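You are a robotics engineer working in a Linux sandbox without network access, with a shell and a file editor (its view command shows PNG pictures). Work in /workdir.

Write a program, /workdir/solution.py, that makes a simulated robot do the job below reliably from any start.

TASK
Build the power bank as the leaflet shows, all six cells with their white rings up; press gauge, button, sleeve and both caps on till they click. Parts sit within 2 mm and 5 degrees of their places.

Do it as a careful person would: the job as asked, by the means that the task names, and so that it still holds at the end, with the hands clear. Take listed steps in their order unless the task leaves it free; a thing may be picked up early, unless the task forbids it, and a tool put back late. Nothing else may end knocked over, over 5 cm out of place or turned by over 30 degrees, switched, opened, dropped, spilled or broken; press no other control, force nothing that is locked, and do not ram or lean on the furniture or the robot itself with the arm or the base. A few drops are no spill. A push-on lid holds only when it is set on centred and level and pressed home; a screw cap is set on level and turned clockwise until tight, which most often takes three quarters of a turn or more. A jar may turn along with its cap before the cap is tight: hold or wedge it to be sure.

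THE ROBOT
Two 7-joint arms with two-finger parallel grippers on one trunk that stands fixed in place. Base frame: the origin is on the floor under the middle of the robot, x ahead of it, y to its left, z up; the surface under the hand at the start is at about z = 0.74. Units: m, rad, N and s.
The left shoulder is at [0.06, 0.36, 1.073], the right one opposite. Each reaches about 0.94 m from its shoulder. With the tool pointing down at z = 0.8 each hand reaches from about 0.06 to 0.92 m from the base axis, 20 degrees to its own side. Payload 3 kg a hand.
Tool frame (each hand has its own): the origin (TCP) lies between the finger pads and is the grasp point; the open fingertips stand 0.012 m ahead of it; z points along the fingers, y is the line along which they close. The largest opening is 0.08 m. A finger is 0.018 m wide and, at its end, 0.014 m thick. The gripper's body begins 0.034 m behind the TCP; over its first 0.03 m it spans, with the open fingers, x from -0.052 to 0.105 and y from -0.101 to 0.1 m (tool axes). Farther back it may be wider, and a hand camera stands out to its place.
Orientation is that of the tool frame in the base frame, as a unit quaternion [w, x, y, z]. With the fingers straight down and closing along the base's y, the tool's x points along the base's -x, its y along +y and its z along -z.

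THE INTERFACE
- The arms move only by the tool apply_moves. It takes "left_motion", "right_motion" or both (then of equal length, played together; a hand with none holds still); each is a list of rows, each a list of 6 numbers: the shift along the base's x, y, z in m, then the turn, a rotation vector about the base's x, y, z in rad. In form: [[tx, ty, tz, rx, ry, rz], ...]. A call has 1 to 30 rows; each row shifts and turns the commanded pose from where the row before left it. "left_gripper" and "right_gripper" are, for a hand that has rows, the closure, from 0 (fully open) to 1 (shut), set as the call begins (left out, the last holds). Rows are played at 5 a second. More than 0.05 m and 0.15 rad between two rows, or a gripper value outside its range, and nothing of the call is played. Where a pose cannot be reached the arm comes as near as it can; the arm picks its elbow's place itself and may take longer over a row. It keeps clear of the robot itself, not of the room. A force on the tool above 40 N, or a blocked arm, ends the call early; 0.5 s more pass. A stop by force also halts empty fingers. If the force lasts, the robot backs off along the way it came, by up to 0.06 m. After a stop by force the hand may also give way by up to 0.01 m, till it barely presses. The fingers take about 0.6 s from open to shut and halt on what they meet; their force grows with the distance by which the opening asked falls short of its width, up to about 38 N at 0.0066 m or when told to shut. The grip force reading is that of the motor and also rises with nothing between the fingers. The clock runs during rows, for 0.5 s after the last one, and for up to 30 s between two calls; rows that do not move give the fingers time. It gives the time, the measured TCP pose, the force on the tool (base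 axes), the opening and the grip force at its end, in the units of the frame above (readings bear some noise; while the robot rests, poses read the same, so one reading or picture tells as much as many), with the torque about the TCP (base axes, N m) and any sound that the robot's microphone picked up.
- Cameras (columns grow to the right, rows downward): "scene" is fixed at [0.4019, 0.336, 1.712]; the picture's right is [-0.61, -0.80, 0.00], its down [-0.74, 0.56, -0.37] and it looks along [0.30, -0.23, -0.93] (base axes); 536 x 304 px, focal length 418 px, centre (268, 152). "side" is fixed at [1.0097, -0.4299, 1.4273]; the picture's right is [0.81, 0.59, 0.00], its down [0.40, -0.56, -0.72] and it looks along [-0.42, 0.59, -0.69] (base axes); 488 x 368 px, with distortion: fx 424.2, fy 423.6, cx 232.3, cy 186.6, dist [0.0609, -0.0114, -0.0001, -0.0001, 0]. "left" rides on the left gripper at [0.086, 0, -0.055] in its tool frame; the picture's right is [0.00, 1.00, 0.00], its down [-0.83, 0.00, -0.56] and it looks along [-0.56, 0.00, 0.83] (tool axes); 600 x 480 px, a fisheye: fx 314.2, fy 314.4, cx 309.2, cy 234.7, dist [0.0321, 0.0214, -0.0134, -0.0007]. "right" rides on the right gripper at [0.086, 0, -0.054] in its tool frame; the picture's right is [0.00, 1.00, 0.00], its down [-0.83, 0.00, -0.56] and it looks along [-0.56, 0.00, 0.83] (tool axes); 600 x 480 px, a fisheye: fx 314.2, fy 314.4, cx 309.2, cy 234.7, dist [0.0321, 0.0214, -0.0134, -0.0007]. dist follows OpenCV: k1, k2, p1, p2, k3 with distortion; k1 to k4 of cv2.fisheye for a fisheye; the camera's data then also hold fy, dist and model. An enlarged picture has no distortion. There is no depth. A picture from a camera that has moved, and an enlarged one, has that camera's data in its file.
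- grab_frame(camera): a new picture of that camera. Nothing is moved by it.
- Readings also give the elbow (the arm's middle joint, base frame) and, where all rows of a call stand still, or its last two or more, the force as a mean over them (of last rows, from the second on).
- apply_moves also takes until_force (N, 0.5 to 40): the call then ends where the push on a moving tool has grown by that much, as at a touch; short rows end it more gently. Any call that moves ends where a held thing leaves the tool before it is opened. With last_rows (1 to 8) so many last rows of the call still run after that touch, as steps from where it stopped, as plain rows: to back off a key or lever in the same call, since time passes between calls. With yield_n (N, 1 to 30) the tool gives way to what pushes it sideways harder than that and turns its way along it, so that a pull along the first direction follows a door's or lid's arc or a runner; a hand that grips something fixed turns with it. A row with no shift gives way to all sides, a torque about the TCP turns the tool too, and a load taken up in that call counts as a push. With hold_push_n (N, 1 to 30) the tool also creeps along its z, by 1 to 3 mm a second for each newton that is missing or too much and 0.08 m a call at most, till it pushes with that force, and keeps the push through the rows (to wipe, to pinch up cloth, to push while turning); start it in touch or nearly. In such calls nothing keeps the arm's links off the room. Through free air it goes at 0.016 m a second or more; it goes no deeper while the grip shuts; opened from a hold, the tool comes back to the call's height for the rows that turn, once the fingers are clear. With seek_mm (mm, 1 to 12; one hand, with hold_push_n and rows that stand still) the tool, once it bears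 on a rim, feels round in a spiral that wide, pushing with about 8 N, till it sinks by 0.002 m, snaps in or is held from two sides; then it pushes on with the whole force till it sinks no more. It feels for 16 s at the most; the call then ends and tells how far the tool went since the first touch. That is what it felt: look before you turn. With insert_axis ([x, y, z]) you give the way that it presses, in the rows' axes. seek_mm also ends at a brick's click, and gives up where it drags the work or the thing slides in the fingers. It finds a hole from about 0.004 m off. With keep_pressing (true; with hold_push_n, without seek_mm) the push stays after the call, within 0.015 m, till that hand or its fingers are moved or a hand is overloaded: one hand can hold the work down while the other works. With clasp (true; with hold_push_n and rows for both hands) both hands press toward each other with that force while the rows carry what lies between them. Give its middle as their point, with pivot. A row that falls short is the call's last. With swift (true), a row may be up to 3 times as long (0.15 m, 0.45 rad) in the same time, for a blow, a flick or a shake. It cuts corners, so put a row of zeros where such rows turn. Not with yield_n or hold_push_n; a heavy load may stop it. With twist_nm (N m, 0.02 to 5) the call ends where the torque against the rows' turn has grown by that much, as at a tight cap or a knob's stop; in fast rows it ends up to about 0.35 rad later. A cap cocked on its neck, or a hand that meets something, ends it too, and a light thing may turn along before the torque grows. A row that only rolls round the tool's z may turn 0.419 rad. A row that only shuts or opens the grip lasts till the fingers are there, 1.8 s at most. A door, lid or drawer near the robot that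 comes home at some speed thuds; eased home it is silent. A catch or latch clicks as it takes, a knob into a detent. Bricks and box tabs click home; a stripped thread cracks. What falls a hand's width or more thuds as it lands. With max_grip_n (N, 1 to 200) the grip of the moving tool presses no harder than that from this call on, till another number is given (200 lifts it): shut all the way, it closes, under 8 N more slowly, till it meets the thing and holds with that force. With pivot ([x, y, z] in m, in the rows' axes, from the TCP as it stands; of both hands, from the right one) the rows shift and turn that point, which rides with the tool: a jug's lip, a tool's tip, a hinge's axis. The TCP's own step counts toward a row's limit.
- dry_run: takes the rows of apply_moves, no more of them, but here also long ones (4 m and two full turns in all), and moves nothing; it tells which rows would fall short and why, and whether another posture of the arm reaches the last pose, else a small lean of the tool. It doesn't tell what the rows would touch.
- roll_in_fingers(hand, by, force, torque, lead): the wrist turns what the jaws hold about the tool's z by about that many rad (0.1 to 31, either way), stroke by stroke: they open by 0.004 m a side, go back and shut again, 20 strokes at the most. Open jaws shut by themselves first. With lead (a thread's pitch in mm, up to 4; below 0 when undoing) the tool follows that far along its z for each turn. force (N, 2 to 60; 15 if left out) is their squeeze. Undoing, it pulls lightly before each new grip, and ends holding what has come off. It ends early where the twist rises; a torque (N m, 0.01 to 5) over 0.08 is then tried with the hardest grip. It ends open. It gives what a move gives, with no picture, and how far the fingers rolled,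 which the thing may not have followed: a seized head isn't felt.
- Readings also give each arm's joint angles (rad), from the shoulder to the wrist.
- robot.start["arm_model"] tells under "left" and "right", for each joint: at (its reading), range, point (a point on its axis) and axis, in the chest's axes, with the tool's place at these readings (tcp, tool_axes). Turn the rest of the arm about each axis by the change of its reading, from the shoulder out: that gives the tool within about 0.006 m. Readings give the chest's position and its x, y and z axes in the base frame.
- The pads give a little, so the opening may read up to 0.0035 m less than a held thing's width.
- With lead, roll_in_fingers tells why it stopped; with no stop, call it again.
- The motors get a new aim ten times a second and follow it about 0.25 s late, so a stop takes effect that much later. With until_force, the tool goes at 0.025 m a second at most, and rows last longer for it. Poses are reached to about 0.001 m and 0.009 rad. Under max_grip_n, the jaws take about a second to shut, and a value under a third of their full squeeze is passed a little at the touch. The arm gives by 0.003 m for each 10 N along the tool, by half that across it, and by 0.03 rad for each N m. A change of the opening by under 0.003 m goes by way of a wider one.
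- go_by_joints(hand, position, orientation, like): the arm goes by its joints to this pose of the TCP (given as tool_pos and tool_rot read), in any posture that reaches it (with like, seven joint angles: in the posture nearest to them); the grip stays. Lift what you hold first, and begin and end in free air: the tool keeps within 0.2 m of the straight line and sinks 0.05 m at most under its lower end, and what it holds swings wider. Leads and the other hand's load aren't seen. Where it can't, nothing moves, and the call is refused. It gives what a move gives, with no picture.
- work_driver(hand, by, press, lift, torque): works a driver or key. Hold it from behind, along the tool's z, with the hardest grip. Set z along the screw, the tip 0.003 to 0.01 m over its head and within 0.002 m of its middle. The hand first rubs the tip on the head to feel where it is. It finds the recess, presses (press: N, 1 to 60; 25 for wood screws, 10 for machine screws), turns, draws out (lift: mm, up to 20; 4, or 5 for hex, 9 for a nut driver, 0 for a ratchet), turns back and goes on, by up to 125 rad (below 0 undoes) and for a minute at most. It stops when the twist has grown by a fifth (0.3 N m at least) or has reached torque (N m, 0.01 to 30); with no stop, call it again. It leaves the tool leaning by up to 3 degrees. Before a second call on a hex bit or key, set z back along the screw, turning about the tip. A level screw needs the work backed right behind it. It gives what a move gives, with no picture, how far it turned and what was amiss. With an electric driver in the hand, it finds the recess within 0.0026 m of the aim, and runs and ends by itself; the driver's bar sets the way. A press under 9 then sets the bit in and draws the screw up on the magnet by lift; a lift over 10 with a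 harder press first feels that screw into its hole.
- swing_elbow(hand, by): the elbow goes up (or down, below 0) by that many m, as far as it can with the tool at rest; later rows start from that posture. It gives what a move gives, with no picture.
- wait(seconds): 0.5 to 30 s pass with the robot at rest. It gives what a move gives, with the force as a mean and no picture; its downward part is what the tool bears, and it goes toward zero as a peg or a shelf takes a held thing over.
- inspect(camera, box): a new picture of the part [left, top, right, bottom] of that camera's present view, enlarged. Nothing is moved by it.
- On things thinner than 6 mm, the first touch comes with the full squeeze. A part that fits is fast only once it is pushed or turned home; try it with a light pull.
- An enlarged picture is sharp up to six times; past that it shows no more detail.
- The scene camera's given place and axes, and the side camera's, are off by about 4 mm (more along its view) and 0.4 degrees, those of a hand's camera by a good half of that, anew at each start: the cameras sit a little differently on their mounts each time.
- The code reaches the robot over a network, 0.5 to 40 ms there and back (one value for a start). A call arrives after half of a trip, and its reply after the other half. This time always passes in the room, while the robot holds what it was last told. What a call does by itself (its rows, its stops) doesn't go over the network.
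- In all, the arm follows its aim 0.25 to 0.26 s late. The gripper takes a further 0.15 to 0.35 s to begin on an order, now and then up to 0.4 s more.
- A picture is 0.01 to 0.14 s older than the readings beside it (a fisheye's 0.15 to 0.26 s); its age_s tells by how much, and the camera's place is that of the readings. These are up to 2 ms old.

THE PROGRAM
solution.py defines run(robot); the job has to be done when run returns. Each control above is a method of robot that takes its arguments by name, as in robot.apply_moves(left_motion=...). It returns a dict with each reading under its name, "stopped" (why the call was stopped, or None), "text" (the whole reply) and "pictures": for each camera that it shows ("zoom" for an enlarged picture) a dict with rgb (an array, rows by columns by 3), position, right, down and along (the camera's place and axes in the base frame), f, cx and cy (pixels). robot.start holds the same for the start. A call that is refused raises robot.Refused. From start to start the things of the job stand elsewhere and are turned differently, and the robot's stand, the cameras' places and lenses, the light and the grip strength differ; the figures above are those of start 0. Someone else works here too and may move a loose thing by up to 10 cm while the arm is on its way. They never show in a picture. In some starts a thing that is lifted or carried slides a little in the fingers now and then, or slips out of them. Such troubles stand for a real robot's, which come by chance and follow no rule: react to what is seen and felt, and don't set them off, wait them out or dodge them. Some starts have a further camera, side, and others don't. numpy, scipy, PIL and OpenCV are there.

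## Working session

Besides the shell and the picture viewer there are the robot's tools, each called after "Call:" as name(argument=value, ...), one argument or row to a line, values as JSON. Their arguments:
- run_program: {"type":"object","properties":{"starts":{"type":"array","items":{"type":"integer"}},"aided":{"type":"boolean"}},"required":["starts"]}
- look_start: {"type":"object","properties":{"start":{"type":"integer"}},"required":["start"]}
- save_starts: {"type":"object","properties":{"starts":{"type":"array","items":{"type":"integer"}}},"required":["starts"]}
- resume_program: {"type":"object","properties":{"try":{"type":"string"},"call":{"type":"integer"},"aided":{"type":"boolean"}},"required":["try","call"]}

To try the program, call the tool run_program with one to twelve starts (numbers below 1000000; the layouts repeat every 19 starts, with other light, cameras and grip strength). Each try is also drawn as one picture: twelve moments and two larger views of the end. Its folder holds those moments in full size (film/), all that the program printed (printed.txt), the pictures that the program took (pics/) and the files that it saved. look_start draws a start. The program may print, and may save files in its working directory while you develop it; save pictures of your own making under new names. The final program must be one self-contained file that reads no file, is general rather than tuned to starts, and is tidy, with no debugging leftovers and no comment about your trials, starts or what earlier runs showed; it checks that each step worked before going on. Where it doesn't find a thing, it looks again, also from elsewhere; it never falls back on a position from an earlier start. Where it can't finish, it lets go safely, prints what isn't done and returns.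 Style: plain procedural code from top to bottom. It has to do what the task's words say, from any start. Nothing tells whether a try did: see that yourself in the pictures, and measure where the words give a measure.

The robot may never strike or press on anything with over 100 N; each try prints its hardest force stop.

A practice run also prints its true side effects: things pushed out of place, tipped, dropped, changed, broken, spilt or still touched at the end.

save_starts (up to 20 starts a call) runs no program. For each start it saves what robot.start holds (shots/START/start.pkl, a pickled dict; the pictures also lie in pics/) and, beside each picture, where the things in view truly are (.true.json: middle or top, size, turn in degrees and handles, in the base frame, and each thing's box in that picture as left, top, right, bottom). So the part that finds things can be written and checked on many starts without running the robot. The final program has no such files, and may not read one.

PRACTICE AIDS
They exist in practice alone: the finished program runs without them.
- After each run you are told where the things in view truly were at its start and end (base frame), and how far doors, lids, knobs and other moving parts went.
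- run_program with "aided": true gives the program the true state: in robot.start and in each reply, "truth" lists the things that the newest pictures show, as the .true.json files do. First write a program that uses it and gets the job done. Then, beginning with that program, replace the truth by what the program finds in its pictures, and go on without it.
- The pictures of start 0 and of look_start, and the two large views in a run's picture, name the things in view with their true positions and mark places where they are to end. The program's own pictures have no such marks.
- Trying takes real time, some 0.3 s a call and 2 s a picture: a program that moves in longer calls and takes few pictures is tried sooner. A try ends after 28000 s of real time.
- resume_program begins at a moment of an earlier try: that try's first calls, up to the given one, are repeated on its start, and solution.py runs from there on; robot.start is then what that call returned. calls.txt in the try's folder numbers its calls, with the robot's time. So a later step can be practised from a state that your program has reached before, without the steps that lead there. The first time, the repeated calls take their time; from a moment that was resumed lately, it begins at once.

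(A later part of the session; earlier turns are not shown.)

```bash
cd /workdir && cat src/p7* src/p8*
```

```text
# ---------------------------------------------------------------- moving things

def things_at_rest():
    return without(STATE["things"], STATE["held"] and STATE["held"]["thing"])


def carried_points(hand, opening):
    """Points on the gripper and on what it holds, each with the room that it needs on the way."""
    gap, held = float(reading(hand, "finger_gap")), STATE["held"]
    points = gripper_points(min(gap, opening or gap), abs(gap - (opening or gap)) / 2)[:, :3]
    if held:
        points = np.vstack([points, out_of(held["grip"], held["thing"]["shape"]["cloud"])])
    return np.c_[points, np.full(len(points), 14 * MM)]


def shortfall(hand, frames, opening=None):
    """How much higher each of these tool poses has to be for the arm, with what it holds, to pass over everything."""
    maps = obstacles(things_at_rest())
    return -np.minimum(headroom(maps[PASSING], frames, carried_points(hand, opening)), wrist_room(hand, frames, maps))


def travel(hand, goal, opening=None):
    """Goes to a pose, no higher than is needed to pass over everything; with a load it goes slowly and keeps low."""
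    start, loaded = STATE["aim"][hand], bool(STATE["held"])
    frames = np.array([start] + between(hand, start, goal, 0.02, 0.12))
    if loaded:
        frames[:, 2, 3] = min(start[2, 3], goal[2, 3])
    needed = maximum_filter1d(frames[:, 2, 3] + shortfall(hand, frames, opening), 5)
    needed = np.minimum(np.maximum.accumulate(needed), np.maximum.accumulate(needed[::-1])[::-1])
    frames[:, 2, 3] = np.maximum(frames[:, 2, 3], needed)
    if loaded and start[2, 3] > frames[0, 2, 3]:
        frames[:4, 2, 3] = np.maximum(frames[:4, 2, 3], start[2, 3] - 0.02 * np.arange(len(frames[:4])))
    if frames[0, 2, 3] > start[2, 3] + MM:
        move(hand, [[frames[0]]], 0.025)
    descends = frames[-1, 2, 3] > goal[2, 3] + MM
    across = list(frames[1:] if loaded else frames[:0:-2][::-1])
    move(hand, [across] if descends and loaded else [across, [goal]], 0.03 if loaded else 0.045, opening)
    if descends and loaded:
        move(hand, [[goal]], 5 * MM, until_force=6)


def go_home(hand):
    """Takes an arm back to its waiting place, and into its usual posture."""
    if not is_at(hand, HOME[hand], 0.02, 0.2):
        try:
            travel(hand, HOME[hand])
        except Trouble:
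            play(hand, [[0, 0, 0.02, 0, 0, 0]] * int(max(1.0 - tool(hand)[2, 3], 0.02) / 0.02))
    if winding(hand) > 0.5 or not is_at(hand, HOME[hand], 0.02, 0.2):
        unwind(hand)


def use(hand):
    """Sends the other arm out of the way, and brings this one into its usual posture if it is far from that."""
    go_home(other(hand))
    if winding(hand) > 1.8:
        go_home(hand)
    STATE["hand"] = hand


def viewpoint(hand, thing, rotations, slants):
    """The first tool pose in easy reach from which the camera sees the thing at one of these slants, or None."""
    frames = np.array([pose(middle(thing) + rotation @ ((0.135 + 1.2 * thing["shape"]["radius"]) * np.array(
        [np.sin(slant), 0, -np.cos(slant)]) - STATE["mount"][hand][:3, 3]), rotation) for rotation in rotations for slant in slants])
    rises = np.maximum(shortfall(hand, frames), 0)
    frames[:, 2, 3] += rises
    return next(iter(frames[(rises < 0.1) & (strain(hand, frames) < 1)]), None)


def go_over(hand, thing, frame, opening=None):
    """Goes where the camera looks down on the thing, with the tool turned as in that pose."""
    goal = viewpoint(hand, thing, [frame[:3, :3]], (0.2, 0.3, 0.4, 0.5, 0.1))
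    travel(hand, shifted(frame, 0.07 * UP) if goal is None else goal, opening)


def grip_frame(plan):
    return plan["thing"]["pose"] @ plan["spin"] @ plan["grip"]["tool"]


def floor_under(thing):
    return heights_at(ground([each for each in STATE["things"] if "tray" in each["name"]]), middle(thing))


def examine(hand, thing):
    """Looks closely at a thing, from where the hand is and if need be from the side, and corrects its pose."""
    things, views, before = STATE["things"], [look(hand, [thing], 14 * MM)], middle(thing)
    score = locate(thing, views, (7, 4, 2, 1), things, NEAR)
    askew = not thing["flat"] or tilt_of(thing["pose"]) > 0.1
    if askew and thing["shape"]["half"].min() < 15 * MM or score < 0.5 or thing["name"] == "dust cap":
        lean, yaw = tool_angles(hand, tool(hand))
        aside = viewpoint(hand, thing, [turn(lean) @ yawed(yaw + twist) @ DOWN for twist in (1.3, -1.3, 0.7, -0.7)], (0.55, 0.7))
        if aside is not None:
            travel(hand, aside)
            views.append(look(hand, [thing], 14 * MM))
        score = locate(thing, views, (7, 4, 2, 1), things)
    if thing["shape"]["radius"] < 0.02 and (score < 0.6 or not thing["flat"]):
        place, floor = np.r_[middle(thing)[:2], 0], floor_under(thing)
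        choose_pose(thing, [shifted(resting(thing["name"], yawed(yaw) @ turn(np.radians([*rest, 0])), floor)["pose"], place)
                            for rest in KINDS[thing["name"]][3] for yaw in np.arange(12) * np.pi / 6], views, (5, 2.5, 1), things)
        score = locate(thing, views, (4, 2, 1), things)
    tell_sides(thing, views, (2, 1), things)
    if score < 0.3:
        STATE["unsure"] = True
        STATE["mistakes"].append((thing["name"], before))
        raise Trouble(f"the {thing['name']} is not where it was")
    thing["views"] = views


def examine_anyhow(thing):
    """Looks closely at a thing with the nearer hand, turned in any way that suits the arm."""
    hand = min(HANDS, key=lambda each: norm(middle(thing) - SHOULDER[each]))
    use(hand)
    out = unit((middle(thing) - SHOULDER[hand]) * [1, 1, 0])
    goal = viewpoint(hand, thing, [turn(np.cross(out, UP) * lean) @ yawed(np.arctan2(out[1], out[0]) + twist) @ DOWN
                                   for lean in (0, 0.3, 0.6) for twist in (0, -0.7, 0.7)], (0.3, 0.5))
    if goal is None:
        raise Trouble(f"the {thing['name']} is out of reach")
    travel(hand, goal)
    examine(hand, thing)


def approach_way(frame):
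    """The most upright direction along which open fingers leave a grip."""
    return unit(UP - frame[:3, 1] * frame[2, 1])


def tips_below(frame, width, thing):
    """How far the fingertips reach down past the lowest point of the thing."""
    return cloud(thing)[:, 2].min() - out_of(frame, gripper_points(width, 0)[:, :3])[:, 2].min()


def take(plan):
    """Grips the thing of a plan and lifts it a little."""
    hand, thing, width = plan["hand"], plan["thing"], plan["grip"]["width"]
    frame = grip_frame(plan)
    hover = max(cloud(thing)[:, 2].max() - frame[2, 3] + 22 * MM, 10 * MM)
    travel(hand, shifted(frame, hover * approach_way(frame)), opening_for(width, plan["margin"]))
    views, close = thing.pop("views"), look(hand, [thing])
    locate(thing, views + [close], (3, 1.5, 0.8), STATE["things"], NEAR)
    radii, slack = ((1.5, 0.8), STEADY) if thing["flat"] else ((3, 1.5, 0.8), NEAR)
    if refine([thing], [close], radii, STATE["things"], slack) < 0.25:
        STATE["unsure"] = True
        raise Trouble(f"the {thing['name']} has moved")
    frame = grip_frame(plan)
    shallow = headroom(ground(without(STATE["things"], thing)), frame[None], gripper_points(width, 0))[0] < 0.8 * MM \
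        or thing["shape"]["height"] < 2 * MM and tips_below(frame, width, thing) < MM
    just_over = shifted(frame, (hover - 7 * MM) * approach_way(frame))
    move(hand, [[shifted(frame, hover * approach_way(frame)), just_over]], 5 * MM, until_force=6)
    settle(hand, just_over, 1.2 * MM, 2 * MM)
    move(hand, [[shifted(frame, 1.5 * MM * UP)]], 5 * MM, until_force=6)
    settle(hand, shifted(frame, shallow * MM * UP), 0.7 * MM, 0.6 * MM)
    if shallow:
        lower(hand, 3 * MM, 2, 0.5 * MM)
    send(hand, [STILL] * 5, opening=0)
    gap = float(reading(hand, "finger_gap"))
    if not max(width - 4.5 * MM, MM) < gap < np.ptp(into(frame, cloud(thing))[:, 1]) + 2 * MM:
        send(hand, [STILL] * 4, opening=opening_for(width, plan["margin"]))
        STATE["unsure"] = True
        raise Trouble(f"the fingers missed the {thing['name']}")
    off = inverse(tool(hand)) @ frame
    grip = pose(off[:3, 3] * [1, 0, 1], turn(rotvec(off[:3, :3]) * [0, 1, 0])) @ inverse(plan["grip"]["tool"])
    STATE["held"] = {"hand": hand, "thing": thing, "grip": grip, "width": max(width, gap), "up": frame[2, :3]}
    move(hand, [[shifted(STATE["aim"][hand], 12 * MM * UP)]], 6 * MM)
    if "seat" not in plan and thing["shape"]["radius"] > 0.03:
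        check_grip(look(hand, [thing], 10 * MM), (2, 1, 0.5))
        if norm(rotvec((STATE["held"]["grip"] @ inverse(grip))[:3, :3])) > 0.17:
            STATE["held"]["grip"] = grip
            lower(hand, 11 * MM, 3, 2 * MM)
            let_go(hand, plan["margin"])
            raise Trouble(f"the {thing['name']} swings in the fingers")


def check_grip(view, radii):
    """Finds how the held thing sits in the fingers: as it did, unless the view clearly shows that it has slid."""
    held, frame = STATE["held"], view["tool"]
    kept, slid = [dict(held["thing"], pose=frame @ held["grip"]) for _ in range(2)]
    others, slack = things_at_rest(), IN_GRIP * np.repeat([1, min(1, kept["shape"]["radius"] / 0.04) ** 2], 3)
    kept_score = refine([kept], [view], radii, others, slack, frame[:3, :3])
    slid_score = refine([slid], [view], (7, 4, *radii), others, SLID, frame[:3, :3], tries=150)
    swung = norm(rotvec((inverse(kept["pose"]) @ slid["pose"])[:3, :3]))
    share = 0.8 if swung < 0.2 else 0.5 if swung < 0.35 or kept["shape"]["radius"] > 0.02 else 0.0
    has_slid = kept_score < share * slid_score and (slid_score - kept_score) * np.sqrt(slid["marks"]) > 2.2
    held["thing"]["pose"] = (slid if has_slid else kept)["pose"]
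    held["grip"] = inverse(frame) @ held["thing"]["pose"]


def let_go(hand, margin):
    """Opens the fingers by that margin and draws them back."""
    held, STATE["held"] = STATE["held"], None
    send(hand, [STILL] * 5, opening=opening_for(held["width"], margin))
    frame = tool(hand)
    rise = max(cloud(held["thing"])[:, 2].max() - frame[2, 3] + 22 * MM, 10 * MM)
    move(hand, [[shifted(frame, rise * approach_way(frame))]], 0.01)


def set_down(goal, margin):
    """Sets the held thing down in that pose on the table."""
    held = STATE["held"]
    hand, thing = held["hand"], held["thing"]
    travel(hand, shifted(goal @ inverse(held["grip"]), 0.02 * UP))
    check_grip(look(hand, [thing], 10 * MM), (2, 1, 0.5))
    frame = goal @ inverse(held["grip"])
    frame[2, 3] += max(tips_below(frame, held["width"], dict(thing, pose=goal)), 0)
    move(hand, [[shifted(frame, 0.02 * UP)]], 4 * MM, until_force=4)
    if not lower(hand, 16 * MM, 4, 4 * MM):
        lower(hand, 7 * MM, 2.5)
    if tool(hand)[2, 3] > frame[2, 3] + 2.5 * MM:
        STATE["mistakes"].append(("place", goal[:3, 3]))
        raise Trouble(f"something is in the way of the {thing['name']}")
    thing["pose"] = shifted(goal, (tool(hand) - frame)[:3, 3] * [1, 1, 0])
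    let_go(hand, margin)
    thing["pose"] = settled(thing, thing["pose"])["pose"]


# ---------------------------------------------------------------- putting parts together

def fit_stack(names, views, radii, slack):
    """Fits the named members of the stack to the views; the others move along."""
    group = [thing for thing in STATE["stack"] if names is None or thing["name"] in names]
    before = group[0]["pose"]
    score = refine(group, views, radii, STATE["things"], slack, tries=80)
    for thing in without(STATE["stack"], *group):
        thing["pose"] = group[0]["pose"] @ inverse(before) @ thing["pose"]
    return score


def check_leeway(step, plan):
    slid = STATE["held"]["grip"] @ plan["grip"]["tool"]
    if norm(slid[:3, 3]) > step["leeway"] or norm(rotvec(slid[:3, :3])) > 0.2:
        raise Trouble(f"the {step['name']} has slid in the fingers")


def aim(step, plan):
    """Brings the held part close over its seat, looks at both, and gives the tool's pose with the part seated."""
    hand, thing, held, base = plan["hand"], plan["thing"], STATE["held"], member(step["base"])
    go_over(hand, base, base["pose"] @ plan["seat"] @ inverse(held["grip"]))
    check_grip(look(hand, [thing], 10 * MM), (2, 1, 0.5, 0.3))
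    check_leeway(step, plan)
    if fit_stack(None, [look(hand, STATE["stack"], 10 * MM)], (7, 4, 2, 1), LEVEL) < 0.3:
        STATE["unsure"] = True
        raise Trouble("the power bank is not where it was")
    seated = base["pose"] @ plan["seat"] @ inverse(held["grip"])
    travel(hand, shifted(seated, (step["clear"] + 7 * MM) * UP))
    for height in sorted({step["clear"], step["mouth"]}, reverse=True):
        move(hand, [[shifted(seated, (height + 7 * MM) * UP)]], 5 * MM, until_force=5)
        view = look(hand, [thing, *[each for each in STATE["stack"] if each["name"] in step["guides"]]])
        check_grip(view, (1.5, 0.7, 0.3))
        check_leeway(step, plan)
        fit_stack(step["guides"], [view], (2, 1.2, 0.7, 0.3), STEADY)
        seated = base["pose"] @ plan["seat"] @ inverse(held["grip"])
    return seated


def rub(step, hand, seated):
    """Slides the part lightly over its seat in a widening spiral, turning it a little to and fro, till it sinks."""
    frames = [pose(seated[:3, 3] + yawed(25 * share)[0] * share * 2.4 * MM, yawed(0.012 * np.sin(0.9 * number)) @ seated[:3, :3])
              for number, share in enumerate(np.sqrt(np.arange(72) / 72))]
    for first in range(0, len(frames), 6):
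        if tool(hand)[2, 3] > seated[2, 3] + step["mouth"] - 0.8 * MM:
            send(hand, np.array(rows_through(tool(hand), frames[first:first + 6])) * [1, 1, 0, 0, 0, 1], hold_push_n=2)
            STATE["aim"][hand] = tool(hand)


def feel_in(step, hand, seated):
    """Touches down at a few likely spots, and rubs round at the last; tells whether the part has sunk into its seat."""
    spots, snaps, left = grid(np.arange(-30, 31), np.arange(-30, 31)) * 0.1 * MM, STATE["snaps"], step["mouth"]
    belief = np.exp(-0.5 * (norm(spots) / (0.6 * MM)) ** 2)
    for attempt in range(4):
        spot = spots[np.argmax(cv2.GaussianBlur(belief.reshape(61, 61), (0, 0), 4))]
        start, top = STATE["aim"][hand], shifted(seated, [*spot, min(left, step["mouth"]) + 2 * MM])
        send(hand, rows_through(start, [shifted(start, max(top[2, 3] - start[2, 3], 0) * UP), top, top]))
        lower(hand, tool(hand)[2, 3] - seated[2, 3] + 1.7 * MM - step["rest"], 4)
        if attempt == 3 and STATE["snaps"] == snaps and tool(hand)[2, 3] < seated[2, 3] + step["mouth"] + 2.5 * MM:
            rub(step, hand, seated)
        left = tool(hand)[2, 3] - seated[2, 3]
        if STATE["snaps"] == snaps and left < step["mouth"] - 0.8 * MM and (step["clicks"] or left > step["rest"] + 0.8 * MM):
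            bear_down(hand, step["push"], seated[2, 3] + step["rest"])
            left = tool(hand)[2, 3] - seated[2, 3]
        if STATE["snaps"] > snaps or left < step["sunk"]:
            for each in STATE["stack"] if attempt == 3 else []:
                each["pose"] = shifted(each["pose"], (tool(hand) - seated)[:3, 3] * [0.7, 0.7, 0])
< truncated lines 282-291 >
...e: frame[:3, 0] @ tool(hand)[:3, 0] + 3 * (strain(hand, frame) < 1))


def press_home(hand, thing, goal, force, taps=0):
    """Presses on the middle of a part with the fingertips till it clicks, and gives the height of its top.

    First come so many taps, which suit a cap, since under a slow push it may catch before it is flush; then a slow
    push up to that force.
    """
    frame, snaps = over_part(hand, goal, thing["shape"]["height"] / MM, (90, 270)), STATE["snaps"]
    travel(hand, shifted(frame, 0.012 * UP))
    send(hand, [STILL] * 5, opening=0.035 if thing["name"] in ("grey", "red", "blue", "sleeve") else 0.0)
    for number in range(taps):
        if number and STATE["snaps"] == snaps:
            aside = yawed(2.4 * number)[0] * 2 * MM + 0.012 * UP
            send(hand, [[*(frame[:3, 3] + aside - STATE["aim"][hand][:3, 3]), 0, 0, 0], STILL])
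        if STATE["snaps"] == snaps:
            under = frame[:3, 3] - (4.5 + 0.25 * number) * MM * UP
            send(hand, [[*(under - tool(hand)[:3, 3]), 0, 0, 0], STILL, STILL])
    if not taps:
        lower(hand, 0.015, 3, 1.5 * MM)
    height = tool(hand)[2, 3]
    if STATE["snaps"] == snaps and height < frame[2, 3] + 7 * MM:
        bear_down(hand, force, frame[2, 3] - 3 * MM)
    move(hand, [[shifted(frame, 0.02 * UP)]], 0.01)
    return height - 12 * MM


def square_up(hand, thing, goal, height):
    """Closes the fingers, just over the foot's rim, on a board that has caught on it, one way and then the other."""
    for yaws, half in zip(((90, 270), (0, 180)), thing["shape"]["half"]):
        frame = over_part(hand, goal, height / MM + 0.4, yaws)
        travel(hand, shifted(frame, 0.012 * UP), 2 * half + 10 * MM)
        move(hand, [[shifted(frame, MM * UP)]], 4 * MM, until_force=4)
        settle(hand, frame, 0.25 * MM, 0.25 * MM)
        send(hand, [STILL] * 5, opening=2 * half - 1.5 * MM)
        send(hand, [STILL] * 5, opening=2 * half + 10 * MM)
        move(hand, [[shifted(frame, 0.015 * UP)]], 0.01)


def sits_right(step, plan):
    """Looks at a part from two places and tells whether it sits in its seat."""
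    hand, thing, base = plan["hand"], plan["thing"], member(step["base"])
    views = [look(hand, [thing, base])]
    go_over(hand, thing, tool(hand), None if reading(hand, "finger_gap") > 5 * MM else 0.04)
    views.append(look(hand, [thing, base]))
    thing["pose"] = base["pose"] @ plan["seat"]
    STATE["stack"].append(thing)
    fit_stack(None, views, (3, 1.5, 0.8), (1.5 * MM, 1.5 * MM, *LEVEL[2:5], 0.03))
    STATE["stack"].pop()
    goal, free = thing["pose"], dict(thing)
    seated_score = refine([thing], views, (1.5, 0.8, 0.6), STATE["things"], STEADY)
    free_score = refine([free], views, (7, 4, 1.5, 0.8, 0.6), without(STATE["things"], thing), ASKEW, tries=150)
    rise = np.max(corners(free)[:, 2] - corners(thing)[:, 2])
    if seated_score > 0.2 and (seated_score > 0.8 * free_score or (rise < 1.8 * MM and norm(middle(free) - middle(thing)) < 2 * MM)):
        return True
    thing["pose"] = free["pose"] if free_score > 0.2 else goal
    return False


def open_joints():
    """How many of the joints in the stack have not snapped together, or have popped apart since."""
    return sum(bool(each["step"].get("clicks")) for each in STATE["stack"]) - STATE["snaps"] + STATE["pops"]


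def grip_sleeve(hand, tips, yaws, push=0.0, lift=0.0):
    """Grips the sleeve with the fingertips at that height (mm); unless it snaps, lifts it so far and pushes it down."""
    frame, snaps = over_part(hand, member("sleeve")["pose"], tips, yaws), STATE["snaps"]
    above, opening = shifted(frame, (110 - tips) * MM * UP), 0.066 if 90 in yaws else 0.08
    travel(hand, above, opening)
    move(hand, [[STATE["aim"][hand]], [frame]], 8 * MM, until_force=5)
    send(hand, [STILL] * 7, opening=0)
    if push and STATE["snaps"] == snaps:
        send(hand, [[0, 0, lift, 0, 0, 0], STILL, STILL])
        bear_down(hand, push)
    send(hand, [STILL] * 5, opening=opening)
    move(hand, [[above]], 0.012)
    STATE["popped"] &= STATE["snaps"] == snaps


def level_top_cap(hand):
    """Presses the top cap flush; if it has caught too high, squeezes the sleeve round it till it pops free."""
    cap = member("top cap")
    flush = floor_under(cap) + 88.4 * MM
    for _ in range(2):
        if press_home(hand, cap, cap["pose"], 0, 1) < flush or open_joints() == 0:
            return
        if STATE["popped"]:
            grip_sleeve(hand, 55, (90, 270), 9)
        before = open_joints()
        for number in range(20):
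            if open_joints() == before > 0:
                grip_sleeve(hand, 66, ((90, 270), (0, 180))[number % 2])
    press_home(hand, cap, cap["pose"], 0, 1)


def close_joints(hand):
    """Snaps together what hasn't clicked yet, and what a push has popped apart; most likely that is the sleeve."""
    names, last = [each["name"] for each in STATE["stack"]], STATE["stack"][-1]
    for attempt in range(9):
        if open_joints() > 0 and "sleeve" in names and (STATE["popped"] or attempt > 2):
            grip_sleeve(hand, 55, (90, 270), 9, 3 * MM * (attempt % 4 == 3))
        if open_joints() > 0 and "dust cap" in names and attempt in (1, 5):
            level_top_cap(hand)
        if open_joints() > STATE["popped"] * (attempt % 2 == 0) and attempt < 7:
            press_home(hand, last, last["pose"], 18 + attempt, 10 * ("cap" in last["name"] and attempt % 3 > 0))
    if open_joints() > 0:
        print("Not done: a joint has not clicked.")
    STATE.update(snaps=STATE["snaps"] + open_joints(), popped=False)


def insert(step, plan):
    """Puts the held part into its seat, presses it home if it has to click, and checks it."""
    hand, thing, base = plan["hand"], plan["thing"], member(step["base"])
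    snaps = STATE["snaps"]
    if step["sunk"]:
        if not any(feel_in(step, hand, aim(step, plan)) for _ in range(3)):
            raise Trouble(f"the {thing['name']} doesn't go in")
    else:
        seated = aim(step, plan)
        seated[2, 3] = corners(base)[:, 2].max() + 12.6 * MM
        move(hand, [[shifted(seated, MM * UP)]], 3 * MM, until_force=4)
        settle(hand, seated, 0.25 * MM, 0.45 * MM)
    let_go(hand, TIGHT if thing["name"] == "cell" else ROOMY)
    for attempt in range(3):
        if attempt and not step["sunk"]:
            square_up(hand, thing, base["pose"] @ plan["seat"], step["mouth"])
        elif (attempt or step["clicks"]) and STATE["snaps"] == snaps:
            press_home(hand, thing, base["pose"] @ plan["seat"], (16 if step["clicks"] else 7) + 3 * attempt,
                       10 * ("cap" in thing["name"] and not attempt))
        right = sits_right(step, plan)
        if right or step["clicks"] and STATE["snaps"] > snaps:
            thing.update(step=step, pose=thing["pose"] if right else base["pose"] @ plan["seat"])
            STATE["stack"].append(thing)
            return close_joints(hand)
    raise Trouble(f"the {thing['name']} doesn't sit right")


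# ---------------------------------------------------------------- the job

def new_step(name, base, place, mouth, grips, turns=(0, 180), sunk=1.2, rest=0.0, clear=0.0, leeway=3.5, push=10.0,
             guides=None, clicks=False):
    """A step of the leaflet; lengths in mm.

    The part goes to that place of its base. Mouth, sunk, rest and clear are heights over this seat: where it begins to go
    in, where it is surely in (0 for a part that is dropped in), where the fingers stop pushing it, and where it is clear
    of the stack. It may slide in the fingers by the leeway, and they push it in with that force at the most. The guides
    are the parts by which its seat is found.
    """
    seats = np.array([pose(np.array(place) * MM, yawed(np.radians(yaw))) for yaw in turns])
    return {"name": name, "base": base, "seats": seats, "mouth": mouth * MM, "rest": rest * MM, "clear": max(clear, mouth) * MM,
            "leeway": leeway * MM, "push": push, "grips": [upright_grip(*grip) for grip in grips], "guides": guides or [base],
            "sunk": sunk * MM, "clicks": clicks}


def edge_grips(width, length, *heights):
    return [(0, 0, tips, yaw, size, 0.5 * number + (yaw == 0))
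            for number, tips in enumerate(heights) for yaw, size in ((90, width), (0, length))]


def leaflet_steps():
    """The cells go in in an order, and with the fingers turned and set off, so that these pass the cells already there."""
    cells = [(-10.5, 0, 180, 0), (10.5, 0, 0, 2), (-10.5, 21, 90, 2), (-10.5, -21, -90, 2), (10.5, 21, 45, 5), (10.5, -21, -45, 5)]
    green = new_step("green", "foot", (0, 0, 3), 7, edge_grips(44, 65, -2.0, 0.5), sunk=0)
    return [
        {"name": "foot", "next": green},
        green,
        new_step("grey", "foot", (0, 0, 4.9), 5.1, edge_grips(44, 65, 7)),
        *[new_step("cell", "grey", (x, y, 1.6), 10, [(offset, 0, 49, 0, 18.3)], turns=[outward], leeway=2.5)
          for x, y, outward, offset in cells],
        new_step("red", "grey", (0, 0, 58.6), 8, edge_grips(44, 65, 1.8, 5.8), guides=["cell", "grey"], leeway=5),
        new_step("yellow", "red", (0, 0, 9.6), 5.6, edge_grips(43, 64, -1.9, 0.4), sunk=3.2, rest=1.9),
        new_step("blue", "red", (0, 0, 10.7), 4.5, [(0, 23, 5.5, 90, 15.4), (0, 23, 5.5, 0, 8, 1), (0, 0, 0.4, 90, 43, 2)],
                 guides=["red", "yellow"]),
        new_step("gauge", "blue", (0, 0, 1.6), 2, [(0, 0, 4.5, 90, 26), (0, 0, 5.8, 90, 26, 0.7)], clicks=True),
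        new_step("button", "blue", (*SWITCH_PLACE, 4.8), 2.7, [(0, 0, 3.2, 0, 10), (0, 0, 5.8, 0, 10, 0.7)],
                 turns=(90, 270), clicks=True),
        new_step("sleeve", "foot", (0, 0, 4), 6, edge_grips(52.3, 73.3, 66), clear=87, leeway=8, clicks=True),
        new_step("top cap", "sleeve", (0, 0, 76), 10.5, edge_grips(52.2, 73.2, 4), sunk=3.5, rest=4.5, clicks=True),
        new_step("dust cap", "blue", (*PORT_PLACE, 7.4), 5.3, [(0, 0, 10.5, 90, 12), (0, 0, 10.5, 0, 4, 1)],
                 sunk=1.9, rest=0.5, push=7, guides=["blue", "top cap"], clicks=True),
    ]


def is_in_reach(plan):
    """Asks the arm whether it can follow a plan, and notes the pose that it can't take."""
    hand, goals = plan["hand"], []
    for frame in (grip_frame(plan), plan["goal"] @ plan["grip"]["tool"]):
        goals += [shifted(frame, 0.07 * UP), frame, shifted(frame, 0.07 * UP)]
        if not reaches(hand, goals):
            STATE["failures"].append((hand, frame, 5.0))
            return False
    return True


def do_step(step):
    """Moves things till the step's part is in its place."""
    for _ in range(24):
        targets = [thing for thing in loose_things() if thing["name"] == step["name"]]
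        plan = next_transfer(step, targets) if targets else None
        if not plan:
            unexamined = [thing for thing in targets if "views" not in thing]
            if not unexamined:
                STATE["unsure"] = True
                raise Trouble(f"there is no way to take the {step['name']}" if targets else f"the {step['name']} was not found")
            examine_anyhow(unexamined[0])
            continue
        hand, thing = plan["hand"], plan["thing"]
        use(hand)
        if not is_in_reach(plan):
            continue
        STATE["trying"] = [(hand, grip_frame(plan), 0.7)]
        if not any(view["hand"] == hand for view in thing.get("views", [])):
            go_over(hand, thing, grip_frame(plan), opening_for(plan["grip"]["width"], plan["margin"]))
            examine(hand, thing)
            continue
        take(plan)
        if "seat" in plan:
            insert(step, plan)
            return
        set_down(plan["goal"], plan["put_margin"])
        if thing["name"] == step["name"] == "foot" and tilt_of(thing["pose"]) < 0.1:
            go_over(hand, thing, tool(hand))
            examine(hand, thing)
            if not thing["flat"] or tilt_of(thing["pose"]) > 0.1:
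                STATE["mistakes"].append(("place", plan["goal"][:3, 3]))
                raise Trouble("the foot doesn't lie flat")
            thing["step"] = step
            STATE["stack"].append(thing)
            return
    raise Trouble(f"the {step['name']} doesn't come nearer to its place")


def free_hand():
    """Sets down what is held on a free place: flat, or else with the tool leaning as it did when it took it."""
    held = STATE["held"]
    hand, thing, maps = held["hand"], held["thing"], obstacles(things_at_rest())
    move(hand, [[shifted(tool(hand), 0.015 * UP)]], 5 * MM)
    maps[TIGHT] = np.where(maps[TIGHT] < TABLE_Z + 6 * MM, maps[TIGHT] - 3 * MM, maps[TIGHT])
    axis = np.argmax(np.abs(thing["pose"][2, :3]))
    for upward in (np.eye(3)[axis] * np.sign(thing["pose"][2, axis]), held["up"] @ held["grip"][:3, :3]):
        pick = {"hand": hand, "grip": {"tool": inverse(held["grip"]), "width": held["width"]}, "cost": 0.0}
        for plan in transfers([pick], *free_places(thing, upward, STATE["things"], []), maps):
            if reaches(hand, [plan["goal"] @ pick["grip"]["tool"]]):
                return set_down(plan["goal"], plan["put_margin"])
    raise Trouble(f"there is no free place for the {thing['name']}")


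def clear_hands():
    """Leaves both hands empty and away from the table."""
    for attempt in range(4):
        try:
            if STATE["held"] and attempt < 3:
                free_hand()
            elif STATE["held"]:
                STATE["unsure"], hand = True, STATE["held"]["hand"]
                lower(hand, tool(hand)[2, 3] - TABLE_Z, 3, 4 * MM)
                let_go(hand, TIGHT)
            for hand in (STATE["hand"], other(STATE["hand"])):
                go_home(hand)
            return
        except (Trouble, STATE["robot"].Refused) as trouble:
            print(f"While clearing the hands: {trouble}.")


def steps_left(steps):
    return without(steps, *[thing["step"] for thing in STATE["stack"]])


def build(steps):
    """Does the steps in their order, each again after a setback, till they are done or one has failed too often."""
    setbacks = {id(step): 0 for step in steps}
    while steps_left(steps) and max(setbacks.values()) < 7:
        step = steps_left(steps)[0]
        try:
            if STATE["unsure"] or setbacks[id(step)] > 1:
                survey()
                step = steps_left(steps)[0]
            do_step(step)
            print(f"The {step['name']} is in place.")
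        except (Trouble, STATE["robot"].Refused) as trouble:
            print(f"Trouble with the {step['name']}: {trouble}.")
            setbacks[id(step)] += 1
            STATE["failures"] += STATE.pop("trying", [])
            clear_hands()


def run(robot):
    begin(robot)
    for hand in HANDS:
        calibrate(hand)
    steps = leaflet_steps()
    build(steps)
    clear_hands()
    left = ", ".join(step["name"] for step in steps_left(steps))
    print(f"Not done: {left}." if left else "The power bank is built.")
```

```bash
cd /workdir && sed -n 278,295p src/p7* && cat src/p5*
```

```text
            left = tool(hand)[2, 3] - seated[2, 3]
        if STATE["snaps"] > snaps or left < step["sunk"]:
            for each in STATE["stack"] if attempt == 3 else []:
                each["pose"] = shifted(each["pose"], (tool(hand) - seated)[:3, 3] * [0.7, 0.7, 0])
            return True
        belief *= 1 - 0.8 * np.exp(-0.5 * (norm(spots - (tool(hand) - seated)[:2, 3]) / (0.35 * MM)) ** 2)
    move(hand, [[shifted(tool(hand), (step["clear"] + 7 * MM - left) * UP)]], 5 * MM)
    return False


def over_part(hand, goal, tips, yaws):
    """The tool pose nearest to the present one with the fingertips at that height (mm) over a part's seat."""
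    frames = [goal @ upright_grip(0, 0, tips, yaw, 0)["tool"] for yaw in yaws]
    return max(frames, key=lambda frame: frame[:3, 0] @ tool(hand)[:3, 0] + 3 * (strain(hand, frame) < 1))


def press_home(hand, thing, goal, force, taps=0):
    """Presses on the middle of a part with the fingertips till it clicks, and gives the height of its top.
# ---------------------------------------------------------------- the heights of what stands on the table

GROUND_LOW, GROUND_SIZE, GROUND_PITCH = np.array([0.36, -0.45]), (500, 860), 1.5 * MM


def ground_cells(points):
    return np.clip(((points[..., :2] - GROUND_LOW) / GROUND_PITCH).astype(int), 0, np.array(GROUND_SIZE) - 1)


def ground(things):
    """A map of the greatest height of these things over each place of the table."""
    heights = np.full(GROUND_SIZE, TABLE_Z, np.float32)
    for thing in things:
        points, reach = cloud(thing), 7 if "tray" in thing["name"] else 18
        cells = ground_cells(points)
        low, high = cells.min(0), cells.max(0) + 1
        patch = np.zeros(high - low + 4 * reach, np.float32)
        np.maximum.at(patch, tuple((cells - low + 2 * reach).T), points[:, 2].astype(np.float32))
        patch = cv2.morphologyEx(patch, cv2.MORPH_CLOSE, np.ones((2 * reach + 1, 2 * reach + 1)))
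        window = heights[low[0]:high[0], low[1]:high[1]]
        np.maximum(window, patch[2 * reach:-2 * reach, 2 * reach:-2 * reach], out=window)
    return heights


def widened(heights, margin):
    size = 2 * round(margin / GROUND_PITCH) + 1
    return cv2.dilate(heights, cv2.getStructuringElement(cv2.MORPH_ELLIPSE, (size, size)))


def heights_at(heights, points):
    cells = ground_cells(points)
    return heights.take(cells[..., 0] * GROUND_SIZE[1] + cells[..., 1])


# ---------------------------------------------------------------- finding the things on the table

FIELD_LOW, FIELD_SIZE, FIELD_PITCH = np.array([0.48, -0.32]), (264, 512), 2 * MM
LEVELS = TABLE_Z + MM * np.arange(1, 114, 4)
EDGE_WAYS = np.arange(6) * np.pi / 6
FLOORS = [0, 5, 13]
SURE = 0.6
ALIKE = [{"cell tray", "board tray"}, {"grey", "foot", "top cap"}]
TWINS = {"top cap": [(0, 0, 180)], "blue": [(0, 0, 180)], "gauge": [(90, 0, 0), (180, 0, 0), (270, 0, 0)]}

# For each kind of thing: how many there are, how often it looks the same in a turn about its z,
# the heights (mm) over the table at which it is sought, and the turns (degrees about x, about y) in which it may rest.
KINDS = {
    "cell tray": (1, 1, [0], [(0, 0)]),
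    "board tray": (1, 1, [0], [(0, 0)]),
    "leaflet": (1, 1, [0], [(59, 0)]),
    "sleeve": (1, 2, [0, 5], [(0, 0), (90, 0), (0, 90)]),
    "cell": (6, 0, [0, 5], [(0, 0), (22, 0), (45, 0), (68, 0), (90, 0), (180, 0)]),
    "red": (1, 2, FLOORS, [(0, 0)]),
    "blue": (1, 1, FLOORS, [(0, 0)]),
    "yellow": (1, 2, FLOORS, [(0, 0)]),
    "green": (1, 2, FLOORS, [(0, 0)]),
    "button": (1, 0, [0, 5], [(0, 0), (90, 0)]),
    "grey": (1, 2, [0, 5], [(0, 0)]),
    "foot": (1, 2, [0, 5], [(0, 0)]),
    "top cap": (1, 1, [0, 5], [(0, 0)]),
    "gauge": (1, 2, [0, 5], [(0, 0), (90, 0), (180, 0), (0, 90)]),
    "dust cap": (1, 2, [0, 5], [(0, 0), (90, 0), (62, 0), (115, 0), (0, 65), (0, 115)]),
}
SQUARELY = {"cell tray": 0, "board tray": 0, "leaflet": -np.pi / 2}


def white_balance(views):
    """The colour cast of a camera, from the bright and least green of what it sees on the table."""
    spots = grid(np.arange(0.58, 0.86, 0.005), np.arange(-0.25, 0.6, 0.005), [TABLE_Z])
    logs = np.log(np.vstack([sample(view, pixels_of(view, spots))[framed(view, pixels_of(view, spots))] for view in views]))
    logs = logs[logs.mean(1) > np.median(logs.mean(1)) - 0.3]
    pale = logs @ [1, -2, 1]
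    logs = logs[pale > np.quantile(pale, 0.8)]
    return np.median(logs - logs.mean(1, keepdims=True), 0)


def flatten(view):
    """The view's colours and edges as seen from above, on the plane of the table, and the corner of that map."""
    camera = camera_of(view)
    rays = np.c_[(grid([0, 1], [0, 1]) * view["rgb"].shape[1::-1] - view["centre"]) / view["f"], np.ones(4)] @ camera[:3, :3].T
    ends = camera[:2, 3] + rays[:, :2] * (camera[2, 3] - TABLE_Z) / np.maximum(-rays[:, 2:], 0.2)
    low = np.maximum(ends.min(0), FIELD_LOW - 0.05)
    size = (np.minimum(ends.max(0), FIELD_LOW + np.array(FIELD_SIZE) * FIELD_PITCH + 0.1) - low) // FIELD_PITCH
    xs, ys = [start + (np.arange(3 * count) - 1) * FIELD_PITCH / 3 for start, count in zip(low, size)]
    pixels = pixels_of(view, grid(xs, ys, [TABLE_Z])).reshape(len(xs), len(ys), 2)
    colours = sample(view, pixels)
    mixed = np.log(colours) @ EDGE_MIX
    dx, dy = cv2.Sobel(mixed, -1, 0, 1) / 4, cv2.Sobel(mixed, -1, 1, 0) / 4
    cosine, sine = np.sum(dy * dy - dx * dx, -1), -2 * np.sum(dx * dy, -1)
    power = np.hypot(cosine, sine) + 1e-9
    gain = 255 * np.clip(np.sqrt(np.sqrt(power)) / 0.5 - 0.4, 0, 1) / power
    edges = [gain * np.maximum(cosine * float(np.cos(2 * way)) + sine * float(np.sin(2 * way)), 0) for way in EDGE_WAYS]
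    shown = framed(view, pixels)
    maps = [*LOOKS.take(colour_codes(view, colours), 1), *[cv2.dilate(edge.astype(np.uint8), np.ones((3, 3))) for edge in edges]]
    return np.dstack([cv2.resize(each * shown, None, fx=1 / 3, fy=1 / 3, interpolation=cv2.INTER_AREA) for each in maps]), low


def paint(mask, things, place):
    """Clears the mask where the things show; of a tray, only its edges. Place gives the cells of points."""
    for thing in things:
        if "tray" in thing["name"]:
            for cell in place(out_of(thing["pose"], thing["shape"]["outline"]))[:, ::-1].round().astype(int).tolist():
                cv2.circle(mask, cell, 2, 0, -1)
        else:
            hull = cv2.convexHull(place(cloud(thing))[:, ::-1].round().astype(np.int32))
            cv2.polylines(cv2.fillConvexPoly(mask, hull, 0), [hull], True, 0, 3)
    return mask


def build_field(views, explained=(), levels=LEVELS[:23]):
    """For each level over the table, each colour and each way of an edge: a map of how much all views show it.

    What the explained things account for is left out.
    """
    flats = []
    for view in views:
        if "flat" not in view:
            view["flat"] = flatten(view)
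        (flat, low), eye = view["flat"], camera_of(view)[:3, 3]
        mask = paint(np.ones(flat.shape[:2], np.uint8), explained, lambda points: (
            eye[:2] - low + (points - eye)[:, :2] * (eye[2] - TABLE_Z) / np.maximum(eye[2] - points[:, 2:], 0.02)) / FIELD_PITCH)
        flats.append((flat * mask[..., None], low, eye))
    field = np.zeros((len(LEVELS) + 1, len(COLOURS) + len(EDGE_WAYS), *FIELD_SIZE), np.uint8)
    for maps, level in zip(field, levels):
        total = np.zeros((*FIELD_SIZE, len(maps)), np.uint16)
        for flat, low, eye in flats:
            scale = (eye[2] - level) / (eye[2] - TABLE_Z)
            corner = (eye[:2] + (low - eye[:2]) * scale - FIELD_LOW) / FIELD_PITCH
            first = np.clip(corner, 0, FIELD_SIZE).astype(int)
            last = np.clip(corner + np.array(flat.shape[:2]) * scale, first, FIELD_SIZE).astype(int)
            if (last > first).all():
                warp = np.c_[scale * np.eye(2), (corner - first)[::-1]]
                total[first[0]:last[0], first[1]:last[1]] += cv2.warpAffine(flat, warp, tuple((last - first)[::-1].tolist()))
        maps[:] = np.moveaxis(total * (15 / np.maximum(total[..., :1], 500).astype(np.float32)) + 0.5, 2, 0)
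    return field


def some(points, count):
    return points[RANDOM.permutation(len(points))[:count]]


def pattern(thing):
    """What a resting thing shows from above.

    These are its edge points across and along, each with its way, then its faces with their colours, and a ring round it.
    """
    shape, frame, eye = thing["shape"], thing["pose"], np.array([0.001, 0.001, 50.0])
    marks = edge_marks_from(thing, eye)
    marks = marks[first_met(thing, eye, out_of(frame, marks[:, 0] + 2.5 * shape["pitch"] * marks[:, 2])) == 0]
    ways = marks[:, 1] @ frame[:3, :3].T
    edges = np.c_[out_of(frame, marks[:, 0]), np.arctan2(ways[:, 1], ways[:, 0])][norm(ways[:, :2]) > 0.45]
    across = np.abs(np.sin(edges[:, 3])) < 0.7
    faces = np.c_[out_of(frame, shape["skin"]), shape["colours"]][shape["normals"] @ frame[2, :3] > -0.3]
    covers = first_met(thing, eye, faces[:, :3] + MM * UP)
    shown = (covers == 0) | (covers == faces[:, 3]) | (norm(shape["half"]) < shape["height"] / 4)
    faces = faces[shown & (faces[:, 3] != COLOURS.index("metal"))]
    ring = faces[:, :3] + (4 * MM + shape["radius"] / 10) * unit(RANDOM.normal(size=(len(faces), 3)) * [1, 1, 0])
    ring = ring[first_met(thing, eye, ring, 1.1) == 0]
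    return [some(points[points[:, 2] < TABLE_Z + 0.084], 33) for points in (edges[across], edges[~across], faces, ring)]


def field_sum(field, points, channels, weight):
    """For each place of the field, the weighted mean of the channels at these points round it, in 12000ths."""
    count = FIELD_SIZE[0] * FIELD_SIZE[1]
    x, y = np.round(points[:, :2] / FIELD_PITCH).astype(int).T
    starts = ((np.abs(points[:, 2:3] - LEVELS).argmin(1) * field.shape[1] + channels) * FIELD_SIZE[0] + x) * FIELD_SIZE[1] + y
    scores = np.zeros(count, np.int16)
    for group in np.array_split(starts, len(starts) // 17 + 1):
        total = np.zeros(count, np.uint8)
        for start in group:
            total += field.ravel()[start:start + count]
        scores += total * np.int16(round(800 * weight / max(len(points), 1)))
    return scores.reshape(FIELD_SIZE)


def pattern_scores(field, name, across, along, faces, ring):
    """The score of a pattern at each place of the field."""
    sides = []
    for edges in (across, along):
        ways = np.round(edges[:, 3] / EDGE_WAYS[1]).astype(int)
        sides.append(field_sum(field, edges, len(COLOURS) + ways % 6, 1.0)
                     + field_sum(field, edges[::3], len(COLOURS) + (ways[::3] + 3) % 6, -0.5))
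    scores = np.minimum(*sides) // 4 * 3 + np.maximum(*sides) // 4
    own, table = int(np.median(faces[:, 3])), COLOURS.index("table")
    if name in SQUARELY:
        return scores + field_sum(field, faces, table, -0.5) + field_sum(field, ring, table, 0.5)
    if own > table:
        return scores + field_sum(field, faces, faces[:, 3].astype(int), 1.0) + field_sum(field, ring, own, -0.5)
    scores += field_sum(field, faces, faces[:, 3].astype(int), 0.4)
    return scores if COLOURS[own] == "white" else scores + field_sum(field, ring, own, -0.15)


def resting(name, rotation, floor):
    """A thing with this rotation on a floor of that height, its middle over the origin."""
    thing = new_thing(name, pose(rotation=rotation))
    thing["pose"][:3, 3] = np.r_[-middle(thing)[:2], floor - cloud(thing)[:, 2].min()]
    return thing


def guesses(field, name, rest, floors):
    """Poses in which the field shows a thing of this kind that rests that way, the likeliest first."""
    count, symmetry = KINDS[name][:2]
    thing = resting(name, turn(np.radians([*rest, 0])), TABLE_Z)
    patterns, found = pattern(thing), []
    span = 2 * np.pi / (max(symmetry, 1) if rest[0] % 180 == rest[1] == 0 else 1)
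    steps = 1 if symmetry == 0 and rest[0] % 180 == 0 else int(span * norm(cloud(thing)[:, :2]).max() / (3.5 * MM)) + 1
    yaws = SQUARELY[name] + np.radians(np.arange(-12, 13)) if name in SQUARELY else np.arange(steps) * span / steps
    for sector in np.array_split(yaws, 1 if name in SQUARELY else min(len(yaws), round(span / 1.6))):
        frames = [pose([0, 0, floor * MM], yawed(yaw)) for yaw in sector for floor in floors]
        scores = []
        for frame in frames:
            across, along, faces, ring = [np.c_[out_of(frame, points[:, :3]), points[:, 3:]] for points in patterns]
            twist = [0, 0, 0, np.arctan2(frame[1, 0], frame[0, 0])]
            scores.append(pattern_scores(field, name, across + twist, along + twist, faces, ring))
        best = np.max(scores, 0)
        for _ in range(count + 5):
            cell = np.unravel_index(best.argmax(), FIELD_SIZE)
            frame = frames[np.argmax([each[cell] for each in scores])] @ thing["pose"]
            found.append((best[cell] / 12000, shifted(frame, [*(FIELD_LOW + np.array(cell) * FIELD_PITCH), 0])))
            cv2.circle(best, (int(cell[1]), int(cell[0])), int(thing["shape"]["half"].min() / FIELD_PITCH) + 2, 0, -1)
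    found.sort(key=lambda each: -each[0])
    return found


def clashes(thing, things):
    """Whether one of the things, of much the same colour, already takes this one's place."""
    for each in things:
        if each["name"] == thing["name"] or any({each["name"], thing["name"]} <= group for group in ALIKE):
            for inner, outer in ((thing, each), (each, thing)):
                box = outer["shape"]["corners"][-1] - outer["shape"]["middle"]
                if (np.abs(into(outer["pose"], middle(inner)) - outer["shape"]["middle"]) < box + 7 * MM).all():
                    return True
    return False


def views_of(thing, views):
    return [view for view in views if framed(view, pixels_of(view, cloud(thing)[::9])).mean() > 0.05]


def turned_over(thing, angles):
    """The thing's pose after a turn (degrees) about its own middle."""
    centre = pose(thing["shape"]["middle"])
    return thing["pose"] @ centre @ pose(rotation=turn(np.radians(angles))) @ inverse(centre)


def choose_pose(thing, frames, views, radii, things):
    """Of the thing's pose and these others, takes the one whose edges the views confirm best."""
    twins = [dict(thing, pose=frame) for frame in [thing["pose"], *frames]]
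    scores = np.array([refine([twin], views, radii, without(things, thing), tries=20) for twin in twins])
    evidence = (scores - 0.6 * scores.max()) * [twin["marks"] * (1 + 0.03 * twin["pose"][2, 2]) for twin in twins]
    thing["pose"] = twins[np.argmax(evidence)]["pose"]


def find_ring(cell, views, things):
    """Turns a cell's pose so that its top is the end where a ring stands out round the middle."""
    angles = np.arange(16) * np.pi / 8
    circles = np.vstack([np.c_[np.cos(angles), np.sin(angles), 0 * angles] * radius * MM for radius in (5.4, 1.8)])
    contrasts = cell.setdefault("contrasts", [[], []])
    for end, way in enumerate((-1, 1)):
        points, outward = out_of(cell["pose"], circles + end * cell["shape"]["height"] * UP), way * cell["pose"][:3, 2]
        for view in views:
            if unit(camera_of(view)[:3, 3] - points[0]) @ outward > 0.35 \
                    and in_sight(view, points + MM * outward, without(things, cell)).all():
                light = np.log(sample(view, pixels_of(view, points))[:, 1])
                contrasts[end].append(np.median(light[:16]) - np.median(light[16:]))
    bottom, top = [np.ptp([0, *each]) if each else 0.2 for each in contrasts]
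    if bottom > top and (bottom > 0.2 or len(contrasts[1]) > 1):
        cell["pose"] = turned_over(cell, (180, 0, 0))
        contrasts.reverse()


def tell_sides(thing, views, radii, things):
    """Settles which way round a thing lies that looks much the same both ways."""
    if thing["name"] == "cell":
        find_ring(thing, views, things)
    elif thing["name"] in TWINS:
        choose_pose(thing, [turned_over(thing, angles) for angles in TWINS[thing["name"]]], views, radii, things)


def laid_flat(thing, things):
    """The thing as it would lie on the table or a tray, or None if it is far from that."""
    frame, centre = thing["pose"], middle(thing)
    axis = np.argmax(np.abs(frame[2, :3]))
    normal = frame[:3, axis] * np.sign(frame[2, axis])
    if KINDS[thing["name"]][1] == 0 and axis != 2:
        normal = unit(UP - frame[:3, 2] * frame[2, 2])
    rotation = turn(swing(normal, UP))
    flat = dict(thing, pose=pose(centre - rotation @ centre, rotation) @ frame)
    floors = heights_at(ground([each for each in things if "tray" in each["name"]]), cloud(flat) * 0.75 + centre / 4)
    drop = cloud(flat)[:, 2].min() - np.quantile(floors, 0.8)
    if normal[2] < 0.9 or drop > 8 * MM:
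        return None
    return dict(flat, pose=shifted(flat["pose"], -drop * UP))


def locate(thing, views, radii, things, slack=LOOSE):
    """Fits a thing to the views: as lying flat, unless they speak clearly against that."""
    score = refine([thing], views, radii, things, slack)
    flat = laid_flat(thing, things)
    sunken = flat and (corners(thing) - corners(flat))[:, 2].max() < 0.8 * MM
    flat_score = refine([flat], views, radii, without(things, thing), LEVEL) if flat else 0.0
    thing["flat"] = flat_score > (0.5 if sunken else 0.88) * score
    if thing["flat"]:
        thing["pose"], score = flat["pose"], flat_score
    return score


def best_apart(tried, things, count):
    """The best of the tried things that clash neither with each other nor with the things."""
    chosen = []
    for thing in sorted(tried, key=lambda each: -each["score"]):
        if len(chosen) < count and not clashes(thing, things + chosen):
            chosen.append(thing)
    return chosen


def find_kind(field, views, name, count, things, floors):
    tried, sure = [], []
    slack = LEVEL if name in SQUARELY else LOOSE
    for rest in KINDS[name][3]:
        found = [(likeness, new_thing(name, frame)) for likeness, frame in guesses(field, name, rest, floors)]
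        for likeness, thing in [each for each in found if not clashes(each[1], things + sure)][:count + 3]:
            if clashes(thing, sure):
                continue
            seen = views_of(thing, views)
            edges = refine([thing], seen, (7, 5, 3.5, 3), things + sure, slack, every=2 - (name in SQUARELY))
            doubts = sum(kind == name and norm(place - middle(thing)) < 0.01 for kind, place in STATE["mistakes"])
            thing["score"] = edges * likeness * 0.6 ** doubts
            tried.append(thing)
            sure = best_apart([each for each in tried if each["score"] > SURE], things, count)
            if len(sure) == count:
                return sure
    return best_apart(tried, things, count)


def find_on_stack(views, name, things):
    """The part of this kind that the views show best on top of the stack, in a list."""
    foot = STATE["stack"][0]
    heights = heights_at(ground(STATE["stack"]), 0.8 * cloud(foot) + 0.2 * middle(foot))
    floors = np.unique(np.round((np.quantile(heights, [0.15, 0.6, 1]) - TABLE_Z) / (2 * MM))) * 2
    field = build_field(views_of(foot, views), without(things, *STATE["stack"]), LEVELS)
    places = grid(*map(np.arange, FIELD_SIZE)).reshape(*FIELD_SIZE, 2) * FIELD_PITCH + FIELD_LOW
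    field *= norm(places - middle(foot)[:2]) < 0.08
    return find_kind(field, views, name, 1, [each for each in things if each["name"] not in ALIKE[1]], floors)


def find_things(views, field, known):
    """All the things that the views show, beside those that are known."""
    things = list(known)
    for name, (count, _, floors, _) in KINDS.items():
        count -= sum(thing["name"] == name for thing in known)
        if count <= 0:
            continue
        if name in ("top cap", "gauge", "dust cap"):
            field = build_field(views, things, LEVELS[:9])
        found = find_kind(field, views, name, count, things, floors)
        if name in STATE["strays"] and sum(thing["score"] > SURE for thing in found) < count:
            found = best_apart(found + find_on_stack(views, name, things), [], count)
        for thing in found:
            if name not in SQUARELY:
                locate(thing, views_of(thing, views), (5, 3, 2.5), things)
                tell_sides(thing, views_of(thing, views), (4, 3), things)
            if name in SQUARELY or thing["score"] > (0.25 if name in ("button", "cell") else 0.1):
                things.append(thing)
    return things


def find_stack(views, field):
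    """Finds what has been built, near its last place or else wherever its top part shows."""
    stack, tried = STATE["stack"], []
    top = [thing for thing in stack if thing["name"] not in ("cell", "gauge", "button", "dust cap")][-1]
    height = (top["pose"][2, 3] - stack[0]["pose"][2, 3]) / MM
    for frame in [top["pose"]] + [each[1] for each in guesses(field, top["name"], (0, 0), [height, height + 5])[:4]]:
        for twist in (0, np.pi):
            change = frame @ pose(rotation=yawed(twist)) @ inverse(top["pose"])
            group = [dict(thing, pose=change @ thing["pose"]) for thing in stack]
            tried.append((refine(group, views_of(group[0], views), (7, 5, 3.5, 3), slack=LEVEL, every=2), group))
        if tried[0][0] > 0.4:
            break
    scores = [score + 0.05 * (number == 0) for number, (score, _) in enumerate(tried)]
    for thing, found in zip(stack, tried[np.argmax(scores)][1]):
        thing["pose"] = found["pose"]


def photograph_table(hand, columns):
    """Pictures of the table in front of this arm from three sides, from other places at each survey."""
    use(hand)
    views, offset = [], 0.025 * np.sin(STATE["surveys"] * np.array([2.0, 1.3, 0.0]))
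    for (x, y), yaw, order in (((0.76, 0.1), -1.4, 1), ((0.6, 0.0), 0.0, -1), ((0.75, -0.1), 1.25, 1)):
        for column in columns[::order]:
            rotation = yawed(yaw) @ DOWN
            frame = pose([x, column + y, 1.055] + offset - rotation @ STATE["mount"][hand][:3, 3], rotation)
            while strain(hand, frame) >= 1 and frame[0, 3] > 0.5:
                frame = shifted(frame, [-0.01, 0, 0])
            with suppress(Trouble):
                move(hand, [[frame]])
            views += [shoot(hand, grid(row + np.array([-0.125, 0, 0.125]), column + np.array([-0.13, 0, 0.13]), [TABLE_Z]))
                      for row in (0.635, 0.865)]
    with suppress(Trouble):
        move(hand, [[HOME[hand]]])
    if hand not in STATE["white"]:
        STATE["white"][hand] = white_balance(views)
    return views


def survey():
    """Finds all things anew. Those that were last known over the stack, or near that, may have landed on it."""
    STATE["strays"] |= {thing["name"] for foot in STATE["stack"][:1] for thing in without(STATE["things"], *STATE["stack"])
                        if norm((middle(thing) - middle(foot))[:2]) < 0.15 and cloud(thing)[:, 2].min() > foot["pose"][2, 3] + 3 * MM
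                        and thing["name"] not in SQUARELY}
    views = photograph_table("right", [-0.16]) + photograph_table("left", [0.08, 0.32, 0.56])
    field = build_field(views)
    if STATE["stack"]:
        find_stack(views, field)
    STATE.update(things=find_things(views, field, STATE["stack"]), unsure=False, surveys=STATE["surveys"] + 1)
```

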